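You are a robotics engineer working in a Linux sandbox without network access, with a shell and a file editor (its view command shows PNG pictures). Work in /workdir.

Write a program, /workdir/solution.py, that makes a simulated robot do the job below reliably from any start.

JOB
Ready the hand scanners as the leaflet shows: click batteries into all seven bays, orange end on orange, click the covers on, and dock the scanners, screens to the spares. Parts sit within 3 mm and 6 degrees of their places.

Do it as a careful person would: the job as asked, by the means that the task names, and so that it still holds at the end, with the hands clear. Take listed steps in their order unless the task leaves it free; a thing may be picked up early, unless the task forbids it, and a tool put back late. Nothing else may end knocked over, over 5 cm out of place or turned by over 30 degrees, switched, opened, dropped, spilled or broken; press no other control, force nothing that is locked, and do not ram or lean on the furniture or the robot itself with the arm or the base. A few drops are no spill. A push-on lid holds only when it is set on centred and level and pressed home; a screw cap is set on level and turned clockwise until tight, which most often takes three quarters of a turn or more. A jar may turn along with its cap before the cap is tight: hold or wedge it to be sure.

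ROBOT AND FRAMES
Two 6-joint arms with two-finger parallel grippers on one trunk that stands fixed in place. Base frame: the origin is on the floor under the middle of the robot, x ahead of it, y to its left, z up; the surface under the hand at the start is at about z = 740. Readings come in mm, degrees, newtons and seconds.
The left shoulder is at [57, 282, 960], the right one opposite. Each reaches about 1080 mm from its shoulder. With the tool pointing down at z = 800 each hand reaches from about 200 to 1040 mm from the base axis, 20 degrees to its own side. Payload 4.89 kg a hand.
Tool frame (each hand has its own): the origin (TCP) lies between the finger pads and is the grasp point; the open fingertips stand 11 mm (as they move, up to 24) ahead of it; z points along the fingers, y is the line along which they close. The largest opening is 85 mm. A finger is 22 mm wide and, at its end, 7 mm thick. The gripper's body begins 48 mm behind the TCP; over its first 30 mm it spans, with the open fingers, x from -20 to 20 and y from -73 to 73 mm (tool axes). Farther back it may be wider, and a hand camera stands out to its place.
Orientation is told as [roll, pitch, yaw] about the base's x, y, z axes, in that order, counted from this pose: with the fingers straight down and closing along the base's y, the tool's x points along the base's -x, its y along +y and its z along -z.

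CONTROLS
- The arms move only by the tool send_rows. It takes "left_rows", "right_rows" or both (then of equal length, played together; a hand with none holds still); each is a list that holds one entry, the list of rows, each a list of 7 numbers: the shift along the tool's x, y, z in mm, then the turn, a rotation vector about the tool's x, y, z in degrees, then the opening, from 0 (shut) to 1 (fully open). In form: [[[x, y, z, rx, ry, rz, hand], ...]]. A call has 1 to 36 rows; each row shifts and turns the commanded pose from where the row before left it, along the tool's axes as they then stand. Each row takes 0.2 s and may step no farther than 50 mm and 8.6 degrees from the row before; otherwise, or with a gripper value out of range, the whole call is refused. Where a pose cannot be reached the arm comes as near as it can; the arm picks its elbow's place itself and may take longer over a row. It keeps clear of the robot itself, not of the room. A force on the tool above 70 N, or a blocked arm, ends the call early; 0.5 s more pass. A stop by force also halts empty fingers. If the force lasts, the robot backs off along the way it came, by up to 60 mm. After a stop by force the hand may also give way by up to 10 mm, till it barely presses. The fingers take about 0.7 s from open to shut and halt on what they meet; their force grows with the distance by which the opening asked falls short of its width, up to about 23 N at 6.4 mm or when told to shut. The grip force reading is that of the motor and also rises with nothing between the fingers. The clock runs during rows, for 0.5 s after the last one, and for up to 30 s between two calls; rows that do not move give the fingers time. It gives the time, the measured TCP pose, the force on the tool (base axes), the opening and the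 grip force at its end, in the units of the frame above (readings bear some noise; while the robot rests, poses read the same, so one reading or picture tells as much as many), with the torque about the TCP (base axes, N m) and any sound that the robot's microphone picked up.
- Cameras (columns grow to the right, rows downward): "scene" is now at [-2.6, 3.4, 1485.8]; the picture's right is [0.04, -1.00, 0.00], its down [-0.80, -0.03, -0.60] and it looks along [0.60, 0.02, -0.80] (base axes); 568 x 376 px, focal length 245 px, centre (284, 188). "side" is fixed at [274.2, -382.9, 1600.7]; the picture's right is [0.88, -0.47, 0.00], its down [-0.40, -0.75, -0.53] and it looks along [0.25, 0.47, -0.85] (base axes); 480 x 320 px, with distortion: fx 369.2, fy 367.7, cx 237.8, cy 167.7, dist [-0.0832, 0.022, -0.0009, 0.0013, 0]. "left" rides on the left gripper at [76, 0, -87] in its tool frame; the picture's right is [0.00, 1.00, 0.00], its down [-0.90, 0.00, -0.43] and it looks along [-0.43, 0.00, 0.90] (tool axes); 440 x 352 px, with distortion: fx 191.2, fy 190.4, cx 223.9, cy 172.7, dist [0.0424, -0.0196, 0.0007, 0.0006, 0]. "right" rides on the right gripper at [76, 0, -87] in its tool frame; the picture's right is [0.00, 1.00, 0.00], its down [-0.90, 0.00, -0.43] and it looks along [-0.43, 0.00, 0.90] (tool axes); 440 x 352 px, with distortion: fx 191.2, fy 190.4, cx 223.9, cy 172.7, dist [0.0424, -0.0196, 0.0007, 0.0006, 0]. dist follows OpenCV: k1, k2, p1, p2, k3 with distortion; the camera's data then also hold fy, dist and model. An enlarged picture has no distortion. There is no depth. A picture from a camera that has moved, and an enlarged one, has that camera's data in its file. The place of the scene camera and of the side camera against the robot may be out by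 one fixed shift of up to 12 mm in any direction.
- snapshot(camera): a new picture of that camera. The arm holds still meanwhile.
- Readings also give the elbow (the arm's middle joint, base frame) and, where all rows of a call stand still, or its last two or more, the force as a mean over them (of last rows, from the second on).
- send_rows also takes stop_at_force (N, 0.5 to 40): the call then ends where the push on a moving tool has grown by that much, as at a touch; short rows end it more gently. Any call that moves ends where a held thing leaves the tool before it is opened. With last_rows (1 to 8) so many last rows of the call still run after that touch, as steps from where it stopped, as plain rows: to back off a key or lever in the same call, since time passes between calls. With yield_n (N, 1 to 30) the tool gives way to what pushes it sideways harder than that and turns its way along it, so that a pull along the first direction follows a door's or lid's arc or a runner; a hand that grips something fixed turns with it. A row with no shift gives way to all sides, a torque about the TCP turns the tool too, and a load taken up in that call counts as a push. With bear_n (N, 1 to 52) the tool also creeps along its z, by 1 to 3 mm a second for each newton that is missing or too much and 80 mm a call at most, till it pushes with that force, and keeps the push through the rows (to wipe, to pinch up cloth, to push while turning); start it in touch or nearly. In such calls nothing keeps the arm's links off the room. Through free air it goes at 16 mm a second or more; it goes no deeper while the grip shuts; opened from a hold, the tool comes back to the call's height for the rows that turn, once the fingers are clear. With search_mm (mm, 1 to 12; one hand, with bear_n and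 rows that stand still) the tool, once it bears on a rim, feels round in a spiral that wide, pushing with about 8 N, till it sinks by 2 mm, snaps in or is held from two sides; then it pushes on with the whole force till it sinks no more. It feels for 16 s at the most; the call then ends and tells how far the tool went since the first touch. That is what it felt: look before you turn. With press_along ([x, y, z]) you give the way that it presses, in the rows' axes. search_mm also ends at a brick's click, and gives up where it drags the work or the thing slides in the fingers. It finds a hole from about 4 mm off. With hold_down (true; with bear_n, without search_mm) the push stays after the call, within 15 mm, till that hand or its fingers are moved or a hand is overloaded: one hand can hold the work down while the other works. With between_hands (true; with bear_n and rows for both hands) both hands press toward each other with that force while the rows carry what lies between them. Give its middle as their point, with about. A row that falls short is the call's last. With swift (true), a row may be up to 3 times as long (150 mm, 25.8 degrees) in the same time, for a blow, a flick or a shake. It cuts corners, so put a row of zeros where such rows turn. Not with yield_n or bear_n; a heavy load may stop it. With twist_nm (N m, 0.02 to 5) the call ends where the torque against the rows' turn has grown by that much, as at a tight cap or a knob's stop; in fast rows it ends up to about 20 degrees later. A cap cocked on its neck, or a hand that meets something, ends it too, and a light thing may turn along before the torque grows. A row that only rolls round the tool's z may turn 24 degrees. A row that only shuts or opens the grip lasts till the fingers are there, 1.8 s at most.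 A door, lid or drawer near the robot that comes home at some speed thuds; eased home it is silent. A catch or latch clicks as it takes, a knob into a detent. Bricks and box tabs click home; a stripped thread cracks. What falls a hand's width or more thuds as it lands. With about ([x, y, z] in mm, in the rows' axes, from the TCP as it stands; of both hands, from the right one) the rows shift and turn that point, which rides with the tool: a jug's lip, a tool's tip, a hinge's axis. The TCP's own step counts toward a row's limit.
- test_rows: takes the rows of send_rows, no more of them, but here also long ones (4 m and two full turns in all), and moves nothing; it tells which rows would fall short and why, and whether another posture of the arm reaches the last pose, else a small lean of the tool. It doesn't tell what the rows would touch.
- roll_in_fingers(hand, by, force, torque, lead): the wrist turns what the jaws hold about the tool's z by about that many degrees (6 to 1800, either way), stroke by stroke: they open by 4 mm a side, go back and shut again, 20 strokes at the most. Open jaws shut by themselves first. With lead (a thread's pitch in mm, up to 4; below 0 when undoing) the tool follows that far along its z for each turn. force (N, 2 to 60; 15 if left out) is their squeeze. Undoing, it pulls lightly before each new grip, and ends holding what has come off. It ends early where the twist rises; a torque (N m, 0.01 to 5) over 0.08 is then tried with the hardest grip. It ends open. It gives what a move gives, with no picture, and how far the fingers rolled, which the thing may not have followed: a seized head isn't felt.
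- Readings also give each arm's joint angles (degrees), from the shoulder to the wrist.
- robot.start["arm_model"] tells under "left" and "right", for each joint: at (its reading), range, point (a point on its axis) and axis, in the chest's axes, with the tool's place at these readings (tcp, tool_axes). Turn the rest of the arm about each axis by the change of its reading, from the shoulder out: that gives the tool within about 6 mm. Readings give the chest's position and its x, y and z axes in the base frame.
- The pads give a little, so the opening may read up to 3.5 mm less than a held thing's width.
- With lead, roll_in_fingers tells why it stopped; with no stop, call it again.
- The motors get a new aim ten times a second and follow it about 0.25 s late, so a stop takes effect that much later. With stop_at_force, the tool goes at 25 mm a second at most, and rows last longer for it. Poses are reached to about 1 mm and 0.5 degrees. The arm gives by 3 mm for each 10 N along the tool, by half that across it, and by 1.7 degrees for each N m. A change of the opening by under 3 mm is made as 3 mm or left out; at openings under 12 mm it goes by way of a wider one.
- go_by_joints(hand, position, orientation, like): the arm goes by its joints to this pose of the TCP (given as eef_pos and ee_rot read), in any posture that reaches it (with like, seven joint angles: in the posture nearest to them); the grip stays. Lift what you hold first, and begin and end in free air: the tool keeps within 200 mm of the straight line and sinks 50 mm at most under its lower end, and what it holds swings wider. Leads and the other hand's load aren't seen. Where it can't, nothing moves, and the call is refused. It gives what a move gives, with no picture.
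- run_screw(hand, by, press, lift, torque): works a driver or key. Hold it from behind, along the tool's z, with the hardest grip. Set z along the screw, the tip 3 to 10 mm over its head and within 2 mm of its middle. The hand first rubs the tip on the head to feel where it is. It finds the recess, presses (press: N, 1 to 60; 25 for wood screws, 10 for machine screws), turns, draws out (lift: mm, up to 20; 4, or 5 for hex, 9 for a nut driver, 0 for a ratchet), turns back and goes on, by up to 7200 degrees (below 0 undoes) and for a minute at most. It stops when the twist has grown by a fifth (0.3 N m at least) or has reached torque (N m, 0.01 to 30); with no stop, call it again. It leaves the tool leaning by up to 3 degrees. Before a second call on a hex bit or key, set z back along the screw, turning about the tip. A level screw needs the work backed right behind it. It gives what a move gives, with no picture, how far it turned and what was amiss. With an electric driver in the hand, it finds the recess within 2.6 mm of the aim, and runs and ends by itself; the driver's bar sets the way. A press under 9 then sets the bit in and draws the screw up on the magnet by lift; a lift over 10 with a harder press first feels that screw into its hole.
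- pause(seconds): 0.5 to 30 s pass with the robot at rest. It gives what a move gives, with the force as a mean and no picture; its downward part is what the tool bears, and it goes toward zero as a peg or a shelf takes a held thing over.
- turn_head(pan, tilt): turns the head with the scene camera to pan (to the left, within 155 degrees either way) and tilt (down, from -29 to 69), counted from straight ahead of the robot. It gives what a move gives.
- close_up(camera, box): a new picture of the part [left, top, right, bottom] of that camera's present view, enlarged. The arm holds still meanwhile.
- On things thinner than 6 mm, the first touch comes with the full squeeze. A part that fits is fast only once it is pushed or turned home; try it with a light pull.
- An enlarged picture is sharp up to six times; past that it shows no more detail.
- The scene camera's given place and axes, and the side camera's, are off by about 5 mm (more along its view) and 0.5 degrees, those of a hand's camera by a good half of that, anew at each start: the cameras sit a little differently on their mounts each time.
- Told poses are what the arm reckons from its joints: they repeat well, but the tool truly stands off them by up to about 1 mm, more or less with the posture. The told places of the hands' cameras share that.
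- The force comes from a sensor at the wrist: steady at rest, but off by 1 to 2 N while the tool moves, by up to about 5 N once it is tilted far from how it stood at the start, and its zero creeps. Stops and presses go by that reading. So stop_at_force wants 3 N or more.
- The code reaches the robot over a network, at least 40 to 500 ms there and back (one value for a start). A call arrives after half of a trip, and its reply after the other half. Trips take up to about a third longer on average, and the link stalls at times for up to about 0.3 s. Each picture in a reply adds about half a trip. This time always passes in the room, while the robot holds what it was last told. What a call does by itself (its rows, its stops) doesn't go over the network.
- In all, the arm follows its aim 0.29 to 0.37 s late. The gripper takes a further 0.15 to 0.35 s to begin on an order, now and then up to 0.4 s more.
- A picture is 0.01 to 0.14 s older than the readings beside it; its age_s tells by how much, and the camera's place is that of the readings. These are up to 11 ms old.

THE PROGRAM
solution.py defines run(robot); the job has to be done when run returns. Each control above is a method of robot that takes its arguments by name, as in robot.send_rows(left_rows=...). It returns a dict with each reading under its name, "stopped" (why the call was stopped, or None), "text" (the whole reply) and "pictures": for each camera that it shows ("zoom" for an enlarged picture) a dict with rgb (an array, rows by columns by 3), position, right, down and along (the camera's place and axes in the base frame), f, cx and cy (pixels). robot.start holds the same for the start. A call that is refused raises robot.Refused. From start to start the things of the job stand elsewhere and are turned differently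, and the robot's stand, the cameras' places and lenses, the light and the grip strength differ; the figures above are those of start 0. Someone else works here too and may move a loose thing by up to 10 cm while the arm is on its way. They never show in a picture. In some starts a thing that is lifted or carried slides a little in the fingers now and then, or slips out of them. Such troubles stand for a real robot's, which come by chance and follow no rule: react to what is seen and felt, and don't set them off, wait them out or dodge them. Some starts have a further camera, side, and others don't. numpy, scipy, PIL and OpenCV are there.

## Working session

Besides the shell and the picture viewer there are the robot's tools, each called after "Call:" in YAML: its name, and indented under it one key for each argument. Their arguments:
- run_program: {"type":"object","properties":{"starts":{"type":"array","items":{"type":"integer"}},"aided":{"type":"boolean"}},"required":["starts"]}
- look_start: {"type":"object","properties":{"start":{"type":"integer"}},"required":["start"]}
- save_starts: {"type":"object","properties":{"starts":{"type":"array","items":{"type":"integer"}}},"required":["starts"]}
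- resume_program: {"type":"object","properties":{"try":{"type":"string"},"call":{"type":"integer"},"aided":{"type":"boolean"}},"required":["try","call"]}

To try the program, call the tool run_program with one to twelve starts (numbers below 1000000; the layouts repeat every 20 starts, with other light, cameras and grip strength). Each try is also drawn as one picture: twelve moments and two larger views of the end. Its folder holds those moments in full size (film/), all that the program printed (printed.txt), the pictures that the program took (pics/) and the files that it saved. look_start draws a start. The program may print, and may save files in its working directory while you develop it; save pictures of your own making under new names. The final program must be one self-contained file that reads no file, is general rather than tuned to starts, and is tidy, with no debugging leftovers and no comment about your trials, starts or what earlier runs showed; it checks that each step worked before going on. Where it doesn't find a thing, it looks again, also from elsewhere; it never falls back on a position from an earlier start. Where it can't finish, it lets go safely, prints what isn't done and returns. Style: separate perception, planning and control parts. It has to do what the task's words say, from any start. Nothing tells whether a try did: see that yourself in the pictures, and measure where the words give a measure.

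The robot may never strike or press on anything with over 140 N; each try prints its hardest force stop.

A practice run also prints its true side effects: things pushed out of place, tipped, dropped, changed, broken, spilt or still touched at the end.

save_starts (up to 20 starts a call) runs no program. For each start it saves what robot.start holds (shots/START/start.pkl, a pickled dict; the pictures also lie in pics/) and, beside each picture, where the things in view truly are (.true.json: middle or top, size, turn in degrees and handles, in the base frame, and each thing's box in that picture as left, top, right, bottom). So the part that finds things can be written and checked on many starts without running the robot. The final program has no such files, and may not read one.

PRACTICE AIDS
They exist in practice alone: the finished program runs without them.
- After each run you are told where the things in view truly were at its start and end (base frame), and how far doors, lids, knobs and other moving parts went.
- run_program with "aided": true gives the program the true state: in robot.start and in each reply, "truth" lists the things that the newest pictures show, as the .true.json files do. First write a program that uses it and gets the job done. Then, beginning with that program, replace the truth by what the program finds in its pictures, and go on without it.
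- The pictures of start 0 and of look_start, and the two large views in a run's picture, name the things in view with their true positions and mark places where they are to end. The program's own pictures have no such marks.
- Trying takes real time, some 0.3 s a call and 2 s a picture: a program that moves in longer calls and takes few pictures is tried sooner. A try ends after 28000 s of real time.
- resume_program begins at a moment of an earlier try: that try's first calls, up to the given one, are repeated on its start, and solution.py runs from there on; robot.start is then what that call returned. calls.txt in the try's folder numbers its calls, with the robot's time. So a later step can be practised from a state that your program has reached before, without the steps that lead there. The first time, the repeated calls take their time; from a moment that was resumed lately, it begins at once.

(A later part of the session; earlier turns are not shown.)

View /workdir/tmp/a.png

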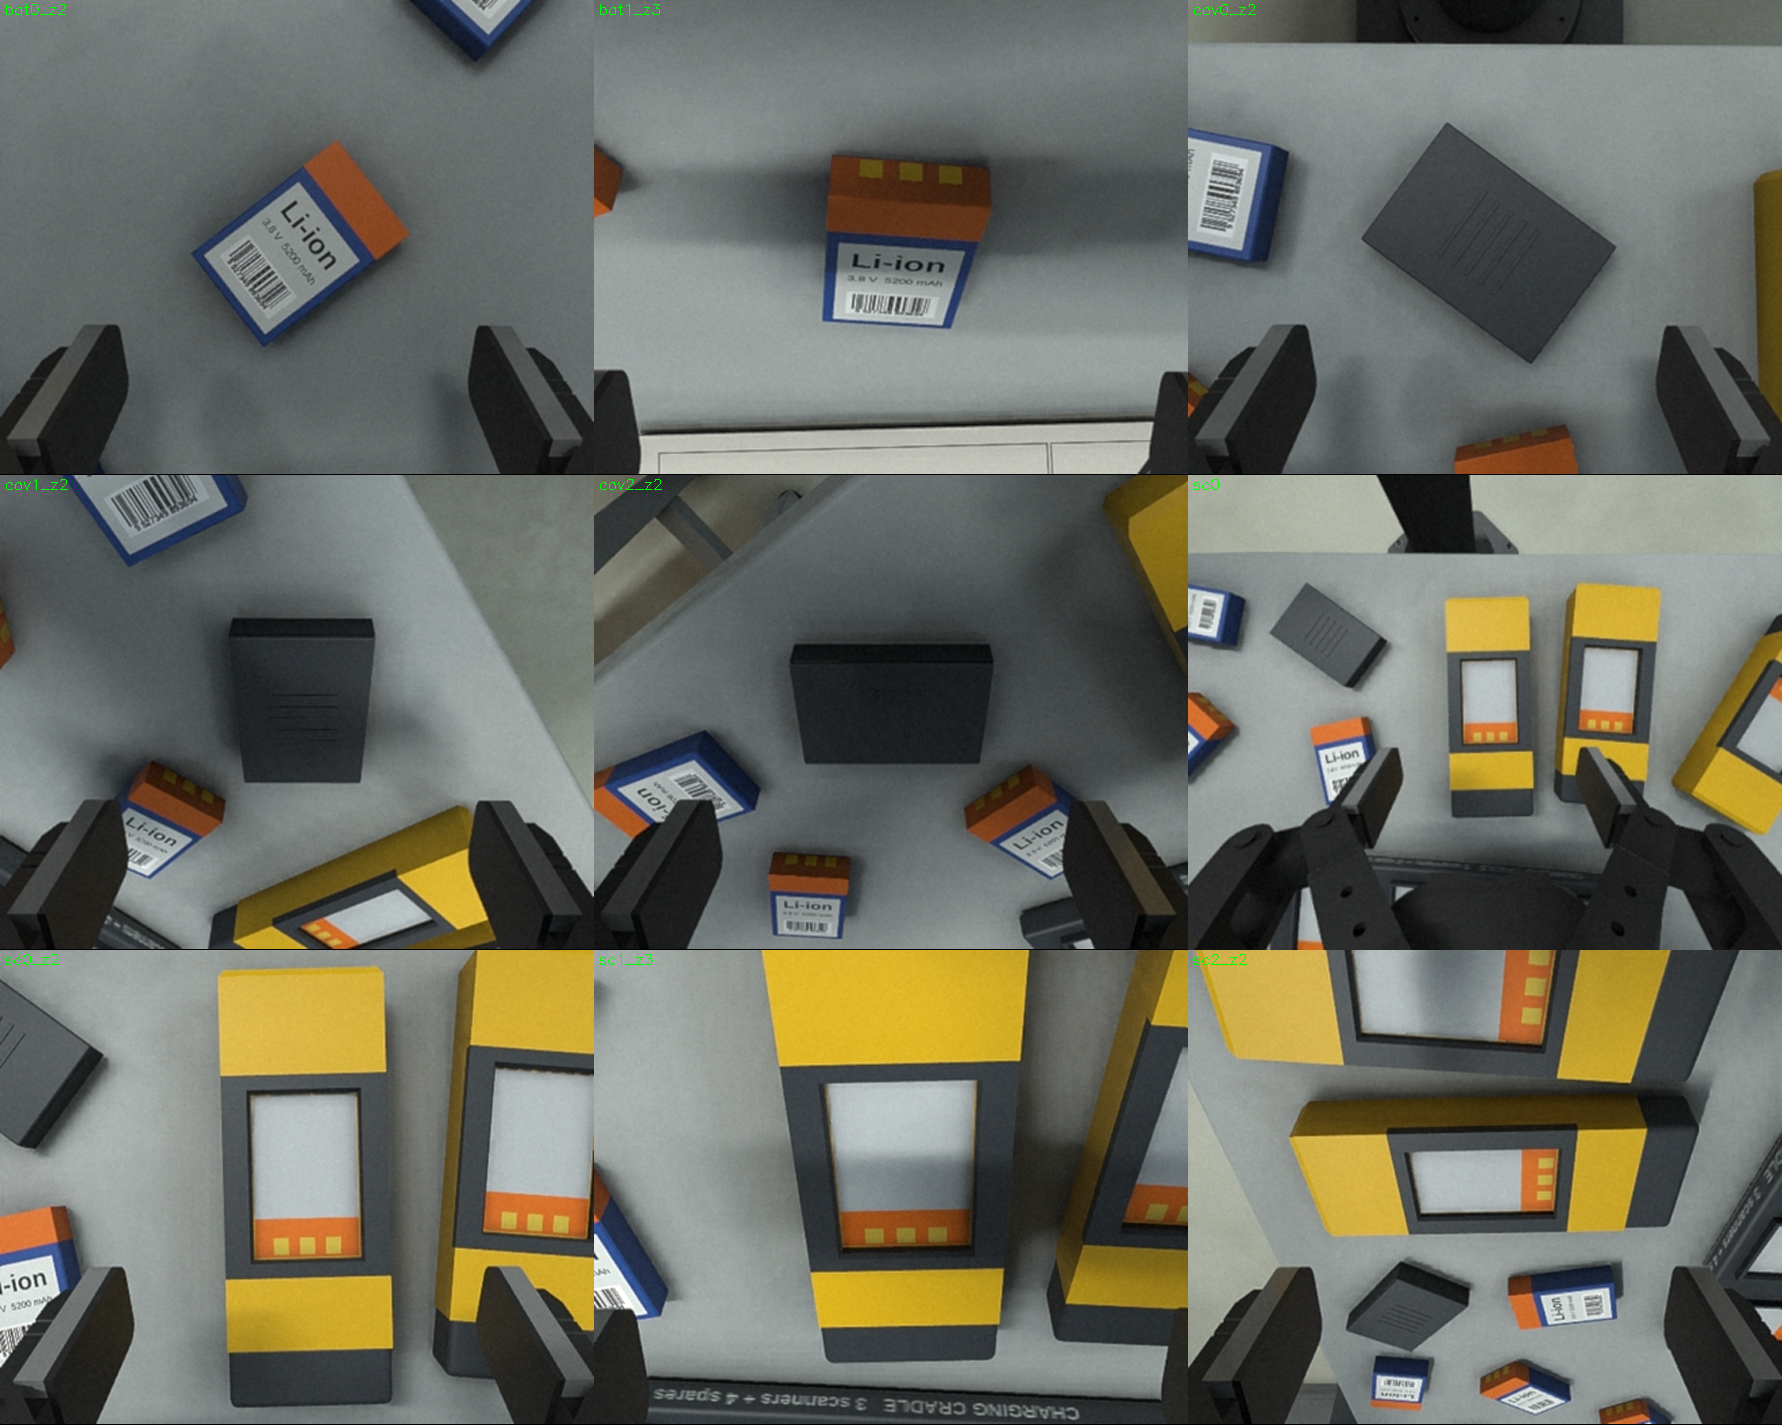

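View /workdir/tmp/b.png

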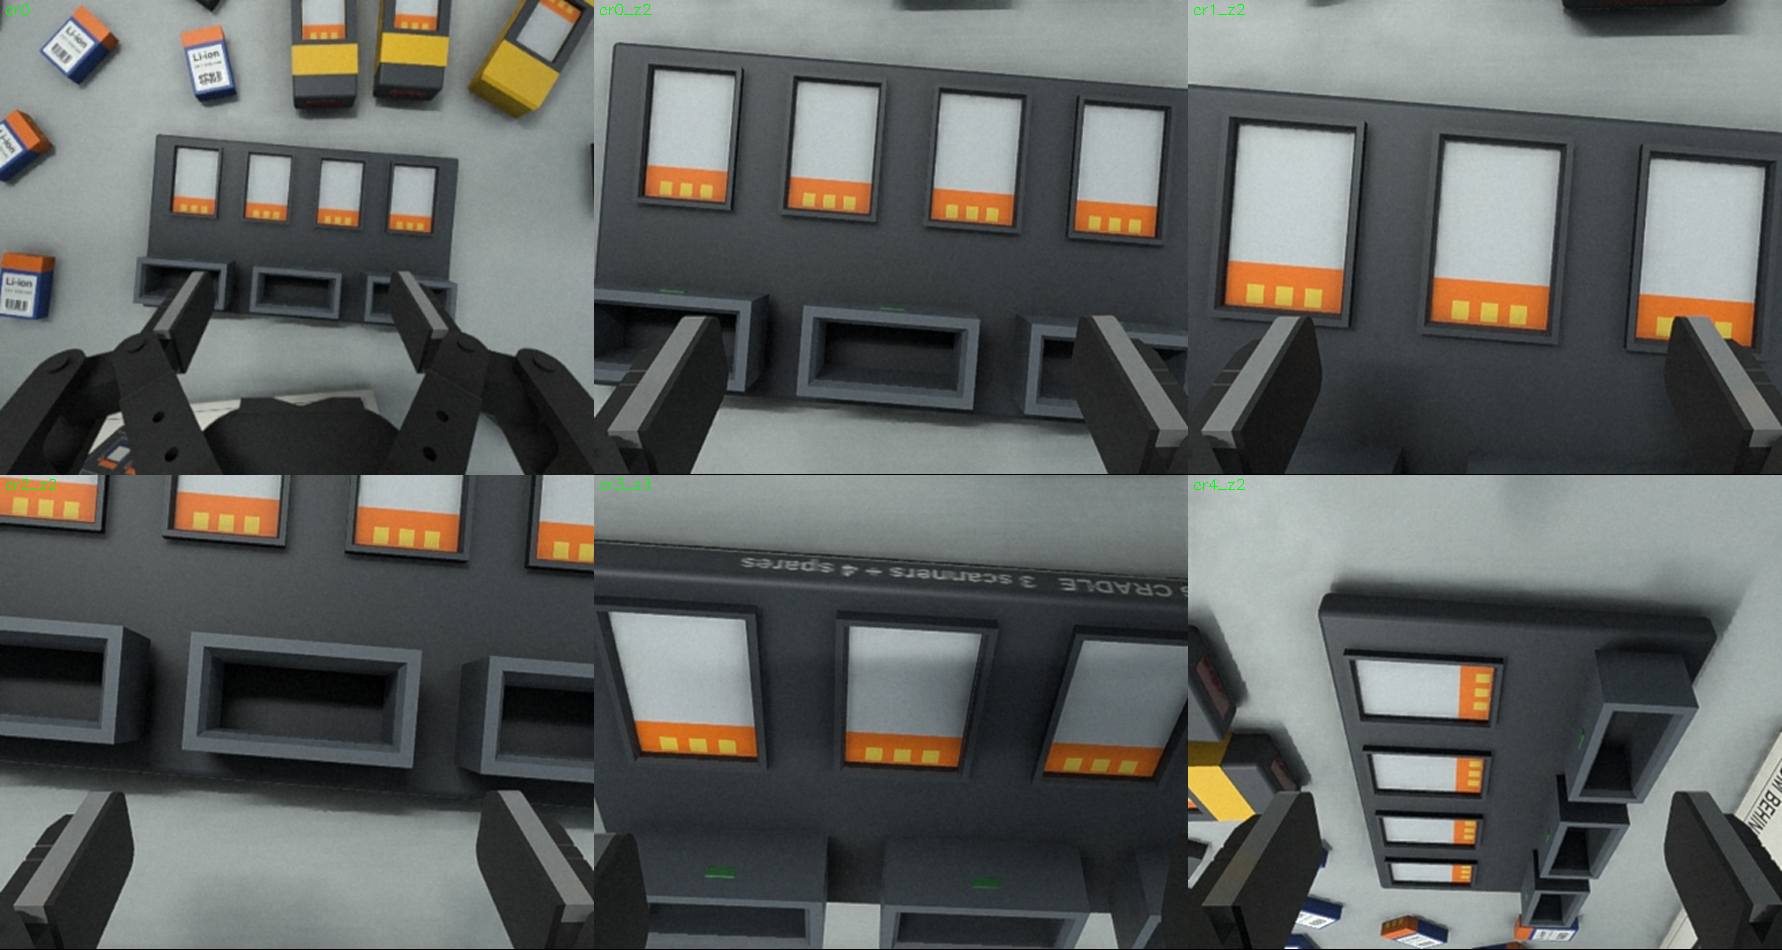

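```bash
cd /workdir; cat > vis0.py <<'EOF'
import numpy as np, cv2, pickle
from scipy.spatial.transform import Rotation as Rot
class View:
    def __init__(s, pic, corr=None):
        s.img = pic['rgb'].astype(np.float32)
        M = np.column_stack([pic['right'], pic['down'], pic['along']])
        u, _, vt = np.linalg.svd(M); s.R0 = u @ vt; s.p0 = np.array(pic['position'], float)
        s.f = np.array([pic['f'], pic.get('fy', pic['f'])]); s.c = np.array([pic['cx'], pic['cy']]) - 0.5
        s.dist = pic.get('dist'); s.set(np.zeros(6) if corr is None else corr)
    def set(s, corr):
        s.p = s.p0 + s.R0 @ corr[:3]; s.R = s.R0 @ Rot.from_rotvec(np.radians(corr[3:6])).as_matrix()
    def project(s, P):
        q = (P - s.p) @ s.R; xy = q[..., :2] / q[..., 2:]
        if s.dist is not None:
            k1, k2, p1, p2, k3 = s.dist; x, y = xy[..., 0], xy[..., 1]; r2 = x*x + y*y
            g = 1 + r2*(k1 + r2*(k2 + r2*k3))
            xy = np.stack([x*g + 2*p1*x*y + p2*(r2 + 2*x*x), y*g + p1*(r2 + 2*y*y) + 2*p2*x*y], -1)
        return xy*s.f + s.c
    def sample(s, uv):
        uv = uv.astype(np.float32)
        return cv2.remap(s.img, uv[..., 0], uv[..., 1], cv2.INTER_CUBIC)
    def ortho(s, centre, yaw, xr, yr, ppm=8):
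        a = np.radians(yaw); X, Y = np.meshgrid(np.arange(xr[0], xr[1], 1/ppm), np.arange(yr[1], yr[0], -1/ppm))
        P = np.stack([centre[0] + X*np.cos(a) - Y*np.sin(a), centre[1] + X*np.sin(a) + Y*np.cos(a), X*0 + centre[2]], -1)
        return s.sample(s.project(P))
def load(f, corr=None): return View(pickle.load(open(f + '.pkl', 'rb')), corr)
def grid(im, xr, yr, ppm, step=10):
    im = np.clip(im, 0, 255).astype(np.uint8)[..., ::-1].copy()
    for x in range(int(np.ceil(xr[0]/step))*step, int(xr[1]), step):
        u = int(round((x-xr[0])*ppm)); cv2.line(im, (u, 0), (u, 12), (0, 255, 0)); cv2.putText(im, str(x), (u+2, 22), 0, .35, (0, 255, 0))
    for y in range(int(np.ceil(yr[0]/step))*step, int(yr[1]), step):
        v = int(round((yr[1]-y)*ppm)); cv2.line(im, (0, v), (12, v), (0, 255, 0)); cv2.putText(im, str(y), (14, v+4), 0, .35, (0, 255, 0))
    return im
EOF
cat > m1.py <<'EOF'
from vis0 import *
from scipy.signal import find_peaks
d='runs/003_start0/'
def edges(v, c, yaw, axis, rng, band, ppm=20, thr=1.0):
    if axis=='x': im=v.ortho(c,yaw,rng,band,ppm).mean(0); t=np.arange(rng[0],rng[1],1/ppm)
    else: im=v.ortho(c,yaw,band,rng,ppm).mean(1)[::-1]; t=np.arange(rng[1],rng[0],-1/ppm)[::-1]
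    g=np.linalg.norm(np.gradient(cv2.GaussianBlur(im[None],(0,0),2)[0],axis=0),axis=1)
    pk,_=find_peaks(g,height=thr,prominence=thr*.6)
    print(axis,band,' '.join('%.2f(%.0f)'%(t[k],g[k]*10) for k in pk))
v=load(d+'bat0_z2'); print('battery')
for b in ((-10,10),(-16,-15),(18,24)): edges(v,[561,-159,753],38,'x',(-25,25),b,thr=1.5)
for b in ((-13,-12),(15.5,16.5)): edges(v,[561,-159,753],38,'y',(-35,35),b,thr=1.5)
v=load(d+'cov0_z2'); print('cover')
edges(v,[396,8,752],144,'x',(-30,30),(-20,20)); edges(v,[396,8,752],144,'y',(-40,40),(-9,9),thr=.3)
v=load(d+'sc0_z2'); print('scanner')
for b in ((-60,-40),(-10,10),(40,50),(60,68),(27,30)): edges(v,[447,124,762],-88,'x',(-35,35),b)
for b in ((-3,-1),(-10,10),(21,25)): edges(v,[447,124,762],-88,'y',(-85,85),b)
v=load(d+'cr0_z2'); print('cradle')
for b in ((-50,-30),(-16,-14)): edges(v,[639,105,754],-94,'x',(-145,145),b,thr=.35)
for b in ((-40,-20),(20,40),(-5,5)): edges(v,[639,105,754],-94,'y',(-85,85),b,thr=.35)
v=load(d+'cr2_z2'); print('dock')
edges(v,[639,105,784],-94,'x',(-90,90),(50,56),thr=.2)
edges(v,[639,105,784],-94,'y',(25,85),(-15,15),thr=.2)
A=grid(load(d+'cr0_z2').ortho([639,105,754],-94,(-145,145),(-85,85),5),(-145,145),(-85,85),5)
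cv2.imwrite('tmp/a.png',A)
EOF
python3 m1.py
```

```text
battery
x (-10, 10) -16.25(37) -15.65(22) -13.55(112) -9.80(48) -8.80(36) -4.65(34) -3.70(43) 0.35(41) 1.40(41) 2.70(23) 5.60(16) 6.60(26) 7.95(34) 8.75(29) 10.80(28) 11.55(36) 15.65(116) 17.90(26)
x (-16, -15) -16.30(37) -13.55(126) -12.80(20) -10.60(31) -9.70(23) -9.05(160) -8.45(167) -7.90(131) -7.20(29) -6.25(119) -5.70(107) -5.20(127) -4.70(142) -4.20(76) -3.70(141) -3.15(193) -2.55(105) -2.10(70) -1.70(75) -1.20(90) -0.75(70) -0.30(86) 0.25(190) 1.45(171) 2.15(175) 3.30(171) 4.05(184) 4.70(117) 5.55(37) 6.45(136) 7.05(114) 7.65(120) 8.25(58) 8.85(112) 9.40(102) 9.85(69) 10.25(50) 10.75(90) 12.75(33) 15.60(126) 17.80(20) 20.45(17)
x (18, 24) -16.35(31) 18.40(38)
y (-13, -12) -28.65(47) -28.05(25) -26.00(128) 8.95(118) 12.90(51) 25.35(31)
y (15.5, 16.5) -28.75(40) -25.95(26) 8.95(29) 12.80(59) 25.20(33)
cover
x (-20, 20) -23.30(59) -22.65(23) 18.65(22) 19.35(88)
y (-9, 9) -37.85(3) -36.45(4) -33.20(12) -32.20(8) -31.05(53) -30.40(19) -10.70(15) -10.10(15) -9.25(8) -8.65(9) -5.85(18) -5.25(18) -4.40(9) -3.80(8) -1.05(19) -0.45(20) 0.35(10) 1.00(9) 3.80(21) 4.40(22) 5.20(11) 5.80(9) 8.65(24) 9.25(24) 10.05(12) 10.65(12) 30.25(19) 30.85(77) 31.60(6) 34.30(4) 36.70(4)
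scanner
x (-60, -40) -26.60(125) 27.90(66)
x (-10, 10) -17.90(37) -16.70(125) 18.45(98) 19.75(55) 28.05(85)
x (40, 50) -26.20(134) 28.35(52)
x (60, 68) -28.75(11) -25.50(51) -24.75(19) 27.05(20) 27.85(98) 28.60(19)
x (27, 30) -26.25(38) 28.10(37)
y (-3, -1) -79.20(42) -78.65(306) -78.10(45) -72.65(52) -70.50(27) -37.90(127) -32.95(72) -31.40(90) -30.95(84) -29.40(15) 9.50(87) 15.85(17) 21.25(20) 22.10(49) 22.75(109) 24.15(24) 29.05(126) 29.80(38) 53.05(108) 70.55(18) 71.30(82) 72.05(11) 76.80(31) 77.30(243) 77.85(34)
y (-10, 10) -79.40(17) -78.70(235) -78.00(17) -72.60(49) -70.65(25) -37.95(121) -33.05(67) -31.00(92) 9.50(85) 15.80(35) 21.35(41) 22.10(43) 22.80(116) 24.10(28) 29.05(125) 53.05(113) 70.45(13) 71.30(88) 76.55(13) 77.25(184) 77.95(13)
y (21, 25) -79.95(41) -79.40(306) -78.85(42) -72.55(51) -70.70(32) -38.05(122) 28.95(139) 53.00(86) 70.25(18) 71.20(119) 76.00(28) 76.55(234) 77.10(31)
cradle
x (-50, -30) -123.80(41) -117.00(6) -114.95(24) -114.00(5) -113.00(25) -111.75(116) -110.75(13) -109.80(13) -78.95(6) -77.45(11) -76.40(114) -75.30(17) -73.80(52) -72.65(40) -71.65(4) -53.85(5) -52.85(16) -50.80(28) -48.65(112) -47.65(13) -46.85(7) -14.40(11) -12.90(111) -11.80(52) -9.85(16) -8.85(4) 10.30(9) 11.30(36) 13.35(45) 14.45(120) 15.50(12) 16.35(10) 48.65(10) 50.30(103) 52.45(55) 53.40(7) 54.55(9) 72.00(9) 74.30(52) 75.45(81) 77.10(20) 78.15(114) 79.05(16) 80.15(8) 111.40(11) 113.60(119) 114.85(24) 115.75(6) 116.75(48) 117.75(7) 118.85(6) 131.60(33) 132.70(96) 133.75(15) 137.15(10) 138.65(98) 139.70(8)
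x (-16, -14) -126.70(16) -126.00(99) -125.25(15) -124.30(5) -123.45(6) -117.75(4) -116.90(9) -115.95(5) -114.85(26) -113.00(26) -111.80(78) -108.40(7) -105.25(42) -101.05(10) -100.10(41) -97.40(13) -96.40(38) -92.05(16) -91.25(46) -88.50(11) -87.45(44) -86.55(18) -83.15(11) -82.25(42) -81.10(7) -79.20(6) -76.25(67) -73.60(52) -72.65(34) -71.60(5) -71.05(5) -69.00(6) -63.00(4) -59.80(4) -59.15(6) -58.50(4) -56.45(4) -54.75(6) -52.65(21) -51.90(7) -51.50(5) -50.70(34) -49.80(15) -48.60(80) -47.70(22) -46.45(8) -43.10(14) -42.30(47) -41.15(13) -39.90(7) -37.05(52) -34.20(16) -33.30(45) -32.20(13) -31.05(4) -28.80(13) -28.05(47) -26.85(11) -25.25(12) -24.25(43) -23.25(15) -19.15(41) -16.50(5) -14.10(16) -12.80(70) -11.80(41) -10.70(5) -9.55(13) -8.40(4) -7.15(4) -5.65(5) -1.30(6) 0.50(6) 1.25(4) 8.10(10) 10.55(12) 11.45(29) 13.50(44) 14.55(82) 15.50(25) 20.10(14) 20.90(45) 23.70(4) 25.45(19) 26.20(55) 29.05(12) 30.00(44) 31.00(17) 35.15(44) 38.95(40) 41.35(5) 44.00(41) 44.85(10) 48.05(9) 50.40(77) 52.50(51) 53.70(9) 54.65(6) 56.05(4) 58.05(4) 67.30(4) 68.10(4) 69.25(5) 70.35(7) 71.85(10) 74.40(50) 75.60(83) 76.40(16) 77.40(32) 78.25(64) 82.00(4) 84.20(42) 89.45(49) 92.25(13) 93.15(43) 98.25(38) 102.20(38) 103.20(13) 107.25(37) 109.30(5) 111.05(6) 113.70(83) 115.15(29) 116.90(43) 118.75(6) 120.10(5) 121.05(7) 131.70(37) 132.80(89) 133.70(17) 135.85(38) 136.55(225) 137.25(37)
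y (-40, -20) -80.35(4) -76.80(7) -75.80(81) -74.65(22) -69.60(8) -68.45(5) -67.45(49) -65.00(92) -61.45(7) -22.95(66) -16.40(27) -10.75(19) -9.45(66) -8.35(26) -6.20(42) -4.40(17) 30.90(4) 33.05(31) 34.15(4) 36.70(5) 37.65(34) 39.50(18) 47.10(6) 65.15(16) 68.30(12) 72.00(9) 73.00(61) 75.10(22) 80.85(38) 83.70(5)
y (20, 40) -82.45(4) -78.95(6) -77.20(10) -76.15(86) -74.95(32) -73.70(4) -70.00(6) -68.85(7) -67.80(61) -65.35(93) -63.10(8) -23.30(65) -16.70(23) -12.70(6) -9.75(70) -8.65(36) -6.50(45) -4.55(17) 32.75(39) 33.80(4) 36.40(7) 37.45(47) 39.20(20) 64.85(19) 68.05(16) 71.70(6) 72.75(54) 74.95(27) 77.70(40) 79.95(8)
y (-5, 5) -84.35(4) -77.05(12) -75.95(81) -74.85(27) 29.00(5) 31.00(28) 31.85(24) 32.90(39) 34.05(4) 36.50(6) 37.55(53) 39.35(40) 40.45(4) 47.35(14) 58.05(7) 63.40(4) 64.95(31) 65.95(6) 66.80(4) 68.20(21) 71.80(10) 72.85(70) 74.95(19) 80.50(27)
dock
x (50, 56) -84.70(5) -84.10(66) -83.50(8) -82.95(2) -79.75(3) -76.30(4) -75.40(2) -71.15(2) -70.65(3) -70.20(3) -67.30(3) -63.00(3) -61.25(3) -59.95(3) -57.50(3) -56.90(22) -55.95(67) -55.30(10) -54.45(3) -53.80(3) -52.70(12) -52.05(81) -51.30(6) -50.75(4) -49.90(5) -48.80(3) -47.85(4) -46.90(4) -45.60(3) -44.15(15) -42.80(2) -39.50(3) -36.40(5) -34.45(5) -33.05(11) -32.35(105) -31.60(15) -29.10(4) -28.35(37) -27.25(7) -26.60(5) -25.95(42) -22.40(12) -21.05(3) -20.50(3) -20.00(4) -14.65(3) -11.70(2) -11.00(3) -9.75(3) -9.20(3) -8.50(2) -7.85(5) -7.30(2) -5.20(3) -2.65(4) -1.55(3) 4.65(3) 6.65(2) 9.30(4) 9.85(2) 10.75(6) 12.50(5) 15.10(3) 16.85(5) 18.40(4) 19.50(8) 20.80(6) 22.10(6) 23.65(5) 24.45(23) 25.15(2) 26.15(7) 27.05(6) 28.35(27) 30.15(6) 30.80(76) 31.50(9) 32.35(2) 34.10(9) 34.85(94) 35.50(10) 36.00(4) 36.45(3) 37.15(5) 37.80(3) 38.40(6) 39.80(6) 41.05(6) 42.50(7) 43.65(8) 44.45(8) 45.60(3) 46.25(9) 47.85(6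) 49.20(6) 51.40(4) 53.75(6) 54.55(118) 55.25(12) 56.90(3) 57.75(5) 58.50(47) 59.40(25) 63.10(4) 63.65(4) 65.60(3) 66.25(3) 66.75(2) 73.20(3) 74.90(2) 76.00(2) 79.15(3) 80.80(3) 81.30(2) 82.20(3) 82.60(3) 83.10(4) 84.25(5) 85.60(3) 87.85(4) 88.45(91) 89.05(6)
y (-15, 15) 26.10(2) 29.20(5) 29.95(60) 30.65(6) 33.20(10) 33.90(97) 34.70(7) 36.90(8) 38.15(36) 38.95(3) 40.00(2) 47.25(14) 48.30(18) 58.20(36) 58.90(4) 60.30(33) 61.05(4) 63.55(12) 64.30(116) 65.15(8) 70.20(6) 71.50(24) 72.10(10) 75.55(10) 78.45(42)
```

```bash
cd /workdir; cat > ba0.py <<'EOF'
from vis0 import *
from scipy.optimize import least_squares
LUM=np.array([.3,.5,.2]); ORG=np.array([.6,0,-.8]); GOLD=np.array([0,1.,0])
def seg(a,b,w,n=None,vis=None,trim=1.0):
    # edge from a to b; the colour measure w is higher on the left of a->b seen from above
    a,b=np.array(a,float),np.array(b,float); L=np.linalg.norm(b-a)
    return (a,b,np.array(w,float),n,vis,trim)
def rect(x0,x1,y0,y1,z,w,n=4,trim=1.0):
    c=[(x0,y0,z),(x1,y0,z),(x1,y1,z),(x0,y1,z)]
    return [seg(c[k],c[(k+1)%4],w,n,None,trim) for k in range(4)]
def floor(cx,cy,g,zf,zr,cam,hw,hl0,hl1,rw,rl0,rl1):
    E=[]
    w=LUM
    def pick(floorv,rimv,camv,sign):
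        # sign: outward direction of this side; returns (coordinate,z)
        shadow=rimv+(rimv-camv)*(zr-zf)/(cam[2]-zr)
        return (rimv,zr) if sign*shadow<sign*floorv else (floorv,zf)
    x,z=pick(cx+hw,cx+rw,cam[0],1); E.append(seg((x,cy-22,z),(x,cy+10,z),w,8))
    x,z=pick(cx-hw,cx-rw,cam[0],-1); E.append(seg((x,cy+10,z),(x,cy-22,z),w,8))
    y,z=pick(cy-hl0,cy-rl0,cam[1],-1); E.append(seg((cx-13,y,z),(cx+13,y,z),w,7))
    y,z=pick(cy+hl1,cy+rl1,cam[1],1); E.append(seg((cx+15,y,z),(cx-15,y,z),[1,0,0],7))
    E.append(seg((cx-14,cy+g['ob'],zf),(cx+14,cy+g['ob'],zf),ORG,8))
    for k in (-1,0,1):
        x=cx+k*g['gp']; E+=rect(x-g['gw'],x+g['gw'],cy+g['g0'],cy+g['g1'],zf+g['gz'],GOLD,1,1.5)[:2]+rect(x-g['gw'],x+g['gw'],cy+g['g0'],cy+g['g1'],zf+g['gz'],GOLD,1,1.5)[3:]
    return E
def cradle(g,cam):
    E=[]
    for k in (-1.5,-.5,.5,1.5): E+=floor(k*g['pitch'],-38,g,g['czf'],g['czr'],cam,g['chw'],28,g['chl'],g['crw'],g['crl0'],g['crl1'])
    return E
def docks(g,cam):
    E=[]
    for k in (-1,0,1):
        x=k*g['dp']; R=rect(x-g['dw'],x+g['dw'],g['d0'],g['d1'],g['dz'],LUM,6,4)
        E+=R
        R=rect(x-g['iw'],x+g['iw'],g['i0'],g['i1'],g['dz'],-LUM,6,4)
        E+=R
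    return E
def scanner(g,cam):
    E=floor(0,g['sy'],g,g['szf'],22,cam,g['shw'],g['shl0'],g['shl1'],g['srw'],g['srl'],g['srl'])
    Y=np.array([.6,.5,-.6])
    E+=[seg((25,g['y0'],22),(-25,g['y0'],22),Y,10),seg((-25,g['y1'],22),(25,g['y1'],22),Y,10),seg((25,g['y2'],22),(-25,g['y2'],22),Y,10)]
    if cam[0]<26: E+=[seg((g['sw'],-68,22),(g['sw'],-38,22),Y,6),seg((g['sw'],36,22),(g['sw'],54,22),Y,4)]
    if cam[0]>-26: E+=[seg((-g['sw'],-38,22),(-g['sw'],-68,22),Y,6),seg((-g['sw'],54,22),(-g['sw'],36,22),Y,4)]
    if cam[1]>-70: E+=[seg((-20,-75,22),(20,-75,22),Y,8)]
    if cam[1]<70: E+=[seg((20,g['sl'],22),(-20,g['sl'],22),-LUM,8)]
    return E
def battery(g,cam):
    E=rect(-g['lw'],g['lw'],g['l0'],g['l1'],g['bz']+.1,[.8,.5,0],6,2)
    E.append(seg((-15,g['bo'],g['bz']),(15,g['bo'],g['bz']),ORG,8))
    if cam[0]<16: E+=[seg((g['bw'],-26,g['bz']),(g['bw'],12,g['bz']),-LUM,6),seg((g['bw'],17,g['bz']),(g['bw'],27,g['bz']),ORG,3)]
    if cam[0]>-16: E+=[seg((-g['bw'],12,g['bz']),(-g['bw'],-26,g['bz']),-LUM,6),seg((-g['bw'],27,g['bz']),(-g['bw'],17,g['bz']),ORG,3)]
    if cam[1]>-26: E+=[seg((-15,-g['bl'],g['bz']),(15,-g['bl'],g['bz']),-LUM,6)]
    if cam[1]<26: E+=[seg((15,g['bl'],g['bz']),(-15,g['bl'],g['bz']),ORG,6)]
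    return E
def cover(g,cam):
    R=rect(-g['cw'],g['cw'],-g['cl'],g['cl'],g['cz'],-LUM,8,3); ok=[cam[1]>-30,cam[0]<20,cam[1]<30,cam[0]>-20]
    return [e if o else (e[0],e[1],-e[2],*e[3:]) for e,o in zip(R,ok)]
def pts(E):
    P,T,W=[],[],[]
    for a,b,w,n,vis,trim in E:
        L=np.linalg.norm(b-a); t=(b-a)/L
        for s in (np.linspace(trim,L-trim,n) if n>1 else [L/2]): P.append(a+t*s); T.append(t); W.append(w)
    return np.array(P),np.array(T),np.array(W)
def Rz(a): return Rot.from_euler('z',a,degrees=True).as_matrix()
def world(P,pose): return P@Rz(pose[3]).T+pose[:3]
def finger_mask(v,uv):
    xy=(uv-v.c)/v.f
    return (xy[:,1]>.15)&(abs(xy[:,0])>.27)&(abs(xy[:,0])<.45+2*(xy[:,1]-.15))|(xy[:,1]>.6)
def measure(v,P,T,W,reach):
    uv=v.project(P); N=np.cross([0,0,1.],T); t=v.project(P+T*.5)-uv; t/=np.linalg.norm(t,axis=1)[:,None]
    n=np.stack([-t[:,1],t[:,0]],1); m=v.project(P+N*.5)-uv; n*=np.sign((n*m).sum(1))[:,None]
    ppm=v.f[0]/np.linalg.norm(P-v.p,axis=1).mean()
    r=max(2,reach*ppm); s=np.arange(-r,r+.01,.25)
    prof=sum(v.sample(uv[:,None]+n[:,None]*s[None,:,None]+t[:,None]*k*ppm) for k in (-.8,-.4,0,.4,.8))/5
    f=(prof*W[:,None]).sum(2).astype(np.float32); g=np.gradient(cv2.GaussianBlur(f,(0,0),2,sigmaY=1e-3),axis=1)*4
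    k=g[:,1:-1].argmax(1)+1; i=np.arange(len(k)); a,b,c=g[i,k-1],g[i,k],g[i,k+1]
    off=s[k]+.25*np.clip(.5*(a-c)/np.minimum(a-2*b+c,-1e-6),-1,1)
    H,Wd=v.img.shape[:2]
    ok=(b>2.5)&(b>=a)&(b>=c)&(uv[:,0]>r+2)&(uv[:,0]<Wd-r-3)&(uv[:,1]>r+2)&(uv[:,1]<H-r-3)&~finger_mask(v,uv)
    return uv+n*off[:,None],n,ok
def solve(views,objs,g,free,corr,reaches=(3,2,1,.7,.7),per_view=0.0,show=None):
    # views: list of (name, View, hand, [object names]); objs: name -> (model, pose)
    names=list(objs); hands=list(corr); keys=sorted({n.split('_')[0] for n,*_ in views}); dv={k:np.zeros(3) for k in keys}
    for it,reach in enumerate(reaches):
        obs=[]
        for nm,v,h,seen in views:
            v.set(corr[h]); v.p=v.p+dv[nm.split('_')[0]]
            for o in seen:
                models,pose=objs[o]; cam=(v.p-pose[:3])@Rz(pose[3])
                P,T,W=pts(sum((m(g,cam) for m in models),[]))
                q,n,ok=measure(v,world(P,pose),T@Rz(pose[3]).T,W,reach); obs.append((nm,v,h,o,cam,q,n,ok))
        fr=free if it>=1 else []
        x0=np.r_[[g[k] for k in fr],np.concatenate([corr[h] for h in hands]),np.concatenate([objs[o][1] for o in names]),np.concatenate([dv[k] for k in keys])]
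        def unpack(x):
            gg=dict(g); gg.update(zip(fr,x)); k=len(fr)
            cc={h:x[k+6*i:k+6*i+6] for i,h in enumerate(hands)}; k+=6*len(hands)
            oo={o:x[k+4*i:k+4*i+4] for i,o in enumerate(names)}; k+=4*len(names)
            return gg,cc,oo,{a:x[k+3*i:k+3*i+3] for i,a in enumerate(keys)}
        cache={}
        def res(x,parts=False):
            gg,cc,oo,dd=unpack(x); R=[]; key=tuple(x[:len(fr)])
            if key not in cache: cache[key]=[pts(sum((m(gg,cam) for m in objs[o][0]),[]))[0] for nm,v,h,o,cam,q,n,ok in obs]
            for (nm,v,h,o,cam,q,n,ok),P in zip(obs,cache[key]):
                v.set(cc[h]); v.p=v.p+dd[nm.split('_')[0]]
                R.append(((v.project(world(P,oo[o]))-q)*n).sum(1)[ok])
            if parts: return R
            return np.concatenate(R+[np.array([oo[o][2]-740 for o in names])*2,np.concatenate(list(dd.values()))/max(per_view,1e-3)*.25,(x[:len(fr)]-x0[:len(fr)])*.05])
        r=least_squares(res,x0,loss='soft_l1',f_scale=.3,max_nfev=12)
        gg,corr,oo,dv=unpack(r.x); g.update(gg)
        for o in names: objs[o]=(objs[o][0],oo[o])
    for (nm,v,h,o,cam,q,n,ok),R in zip(obs,res(r.x,True)):
        if len(R): print(nm,o,len(R),'med %.2f'%np.median(abs(R)),np.round(dv[nm.split('_')[0]],2))
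    print({k:round(float(g[k]),2) for k in free}); print({h:np.round(c,2).tolist() for h,c in corr.items()}); print({o:np.round(objs[o][1],2).tolist() for o in names})
    return corr,dv
G=dict(pitch=64.5,czf=14,czr=17,chw=18,chl=28,crw=18.6,crl0=28.6,crl1=28.6,ob=15,gp=9,gw=2.6,g0=21.6,g1=27,gz=0.1,sy=0,szf=19,shw=18,shl0=28,shl1=28,srw=18.6,srl=28.6,y0=-35,y1=34,y2=58,sw=28,sl=75,
 dp=89.5,dw=34.5,d0=33,d1=73,dz=44,iw=30.5,i0=37,i1=69,lw=15,l0=-25,l1=11,bo=15,bz=13,bw=18,bl=28,cw=22,cl=32,cz=12)
EOF
cat > m2.py <<'EOF'
from ba0 import *
d='runs/003_start0/'
g=dict(G)
V=lambda n,h,*o:(n,load(d+n),h,o)
objs={'cr':([cradle],np.array([639,105,740,-94.])),'s':([scanner],np.array([447,124,740,-88.])),'s2':([scanner],np.array([439,205,740,-94.]))}
views=[V('sc0_z2','l','s'),V('sc0','l','s','s2'),V('sc1_z3','l','s'),V('sc2_z2','l','s'),V('sc2','l','s','s2'),V('cr0_z2','l','cr'),V('cr0','l','cr'),V('cr1_z2','l','cr'),V('cr3_z3','l','cr'),V('cr4_z2','l','cr')]
free='pitch czf czr chw chl ob gp gw g0 g1 sy szf shw shl0 shl1 srw srl y0 y1 y2 sw sl crw crl0 crl1'.split()
corr,dv=solve(views,objs,g,free,{'l':np.array([0,0,-4.,0,0,0])},per_view=.3)
pickle.dump((g,corr,objs['cr'][1],objs['s'][1],dv),open('tmp/fit.pkl','wb'))
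EOF
time python3 m2.py
```

```text
sc0_z2 s 113 med 0.08 [-0.18  0.07  0.15]
sc0 s 113 med 0.07 [-0.18  0.07  0.15]
sc0 s2 83 med 0.10 [-0.18  0.07  0.15]
sc1_z3 s 102 med 0.10 [ 0.2  -0.43  0.12]
sc2_z2 s 103 med 0.08 [-0.01  0.25  0.09]
sc2 s 103 med 0.11 [-0.01  0.25  0.09]
sc2 s2 103 med 0.08 [-0.01  0.25  0.09]
cr0_z2 cr 188 med 0.08 [-0.21  0.19 -0.14]
cr0 cr 188 med 0.08 [-0.21  0.19 -0.14]
cr1_z2 cr 125 med 0.12 [0.01 0.58 0.54]
cr3_z3 cr 135 med 0.07 [ 0.33 -0.23  0.13]
cr4_z2 cr 188 med 0.09 [-0.07 -0.46 -0.48]
{'pitch': 63.57, 'czf': 16.14, 'czr': 18.95, 'chw': 17.98, 'chl': 27.75, 'ob': 14.25, 'gp': 8.98, 'gw': 2.61, 'g0': 20.75, 'g1': 28.48, 'sy': -4.96, 'szf': 18.26, 'shw': 18.36, 'shl0': 27.09, 'shl1': 28.05, 'srw': 19.05, 'srl': 27.63, 'y0': -39.34, 'y1': 28.95, 'y2': 53.53, 'sw': 27.89, 'sl': 72.03, 'crw': 18.51, 'crl0': 28.84, 'crl1': 28.67}
{'l': [0.12, 1.35, -3.57, 0.09, 0.14, 0.03]}
{'cr': [640.2, 104.88, 740.0, -94.32], 's': [448.68, 123.82, 739.95, -88.29], 's2': [440.42, 203.8, 739.99, -94.01]}
real	0m8.717s
user	0m12.517s
sys	0m0.080s
```

```bash
cd /workdir; cat > m3.py <<'EOF'
from ba0 import *
d='runs/003_start0/'
g,corr,cr,s,dv=pickle.load(open('tmp/fit.pkl','rb'))
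g.update(d0=29.8,d1=65,i0=34,i1=61,dw=34.5,iw=30.4,dp=89)
V=lambda n,h,*o:(n,load(d+n),h,o)
objs={'cr':([cradle,docks],cr),'s':([scanner],s)}
views=[V('sc0_z2','l','s'),V('sc1_z3','l','s'),V('sc2_z2','l','s'),V('cr0_z2','l','cr'),V('cr1_z2','l','cr'),V('cr2_z2','l','cr'),V('cr3_z3','l','cr'),V('cr4_z2','l','cr')]
free='pitch czf czr chw chl ob gp gw g0 g1 crw crl0 crl1 dp dw d0 d1 iw i0 i1 dz'.split()
corr,dv=solve(views,objs,g,free,corr,per_view=.3,reaches=(1.5,1.5,1,.7,.7))
v=load(d+'cr2_z2',corr['l']); v.p+=dv['cr2']; c=objs['cr'][1]
A=grid(v.ortho([*c[:2],784],c[3],(-60,60),(20,85),12)*1.8,(-60,60),(20,85),12,5)
v=load(d+'sc0_z2',corr['l']); v.p+=dv['sc0']; c=objs['s'][1]
B=grid(v.ortho([*c[:2],762],c[3]+90,(-80,80),(-35,35),9),(-80,80),(-35,35),9,5)
cv2.imwrite('tmp/a.png',np.vstack([A,B]))
objs={'b':([battery],np.array([561,-159,740,38.])),'b2':([battery],np.array([688,-144,740,84.])),'c':([cover],np.array([396,8,740,144.])),'b3':([battery],np.array([469,-96,740,47.])),'b4':([battery],np.array([485,21,740,102.]))}
views=[V('bat0_z2','r','b'),V('bat0','r','b','b3'),V('bat1_z3','r','b2'),V('cov0_z2','r','c'),V('cov1_z2','r','c'),V('cov2_z2','r','c')]
del objs['b4']
corr,dv=solve(views,objs,g,'lw l0 l1 bo bw bl cw cl'.split(),{'r':np.array([0,0,-4.,0,0,0])},per_view=.3)
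EOF
time python3 m3.py
```

```text
sc0_z2 s 113 med 0.12 [-0.04  0.17  0.09]
sc1_z3 s 102 med 0.12 [ 0.12 -0.35  0.3 ]
sc2_z2 s 103 med 0.10 [-0.08  0.1  -0.05]
cr0_z2 cr 259 med 0.08 [-0.05  0.06 -0.17]
cr1_z2 cr 125 med 0.11 [0.14 0.45 0.38]
cr2_z2 cr 181 med 0.07 [-0.32  0.19  0.35]
cr3_z3 cr 176 med 0.09 [ 0.31 -0.36 -0.05]
cr4_z2 cr 322 med 0.12 [-0.08 -0.35 -0.56]
{'pitch': 63.58, 'czf': 15.79, 'czr': 18.66, 'chw': 17.99, 'chl': 27.76, 'ob': 14.23, 'gp': 8.98, 'gw': 2.61, 'g0': 20.79, 'g1': 29.45, 'crw': 18.53, 'crl0': 28.91, 'crl1': 28.29, 'dp': 89.4, 'dw': 34.55, 'd0': 28.66, 'd1': 64.09, 'iw': 30.46, 'i0': 32.85, 'i1': 59.86, 'dz': 43.33}
{'l': [0.29, 1.22, -3.41, 0.08, 0.13, 0.07]}
{'cr': [640.24, 104.86, 740.0, -94.37], 's': [448.62, 124.03, 739.95, -88.34]}
bat0_z2 b 59 med 0.11 [ 0.   -0.    0.01]
bat0 b 61 med 0.08 [ 0.   -0.    0.01]
bat0 b3 47 med 0.10 [ 0.   -0.    0.01]
bat1_z3 b2 56 med 0.19 [ 0.   -0.   -0.02]
cov0_z2 c 32 med 0.07 [-0.13  0.25  0.05]
cov1_z2 c 31 med 0.11 [ 0.09 -0.05  0.1 ]
cov2_z2 c 32 med 0.10 [ 0.04 -0.17 -0.03]
{'lw': 14.79, 'l0': -24.63, 'l1': 10.77, 'bo': 14.79, 'bw': 17.59, 'bl': 27.25, 'cw': 21.6, 'cl': 31.29}
{'r': [1.35, -0.41, -1.65, 0.46, 0.27, -0.19]}
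{'b': [561.27, -157.62, 740.03, 38.12], 'b2': [688.31, -143.05, 740.0, 83.79], 'c': [395.87, 9.21, 739.98, 144.14], 'b3': [471.21, -96.55, 739.97, 47.19]}
real	0m5.184s
user	0m7.627s
sys	0m0.200s
```

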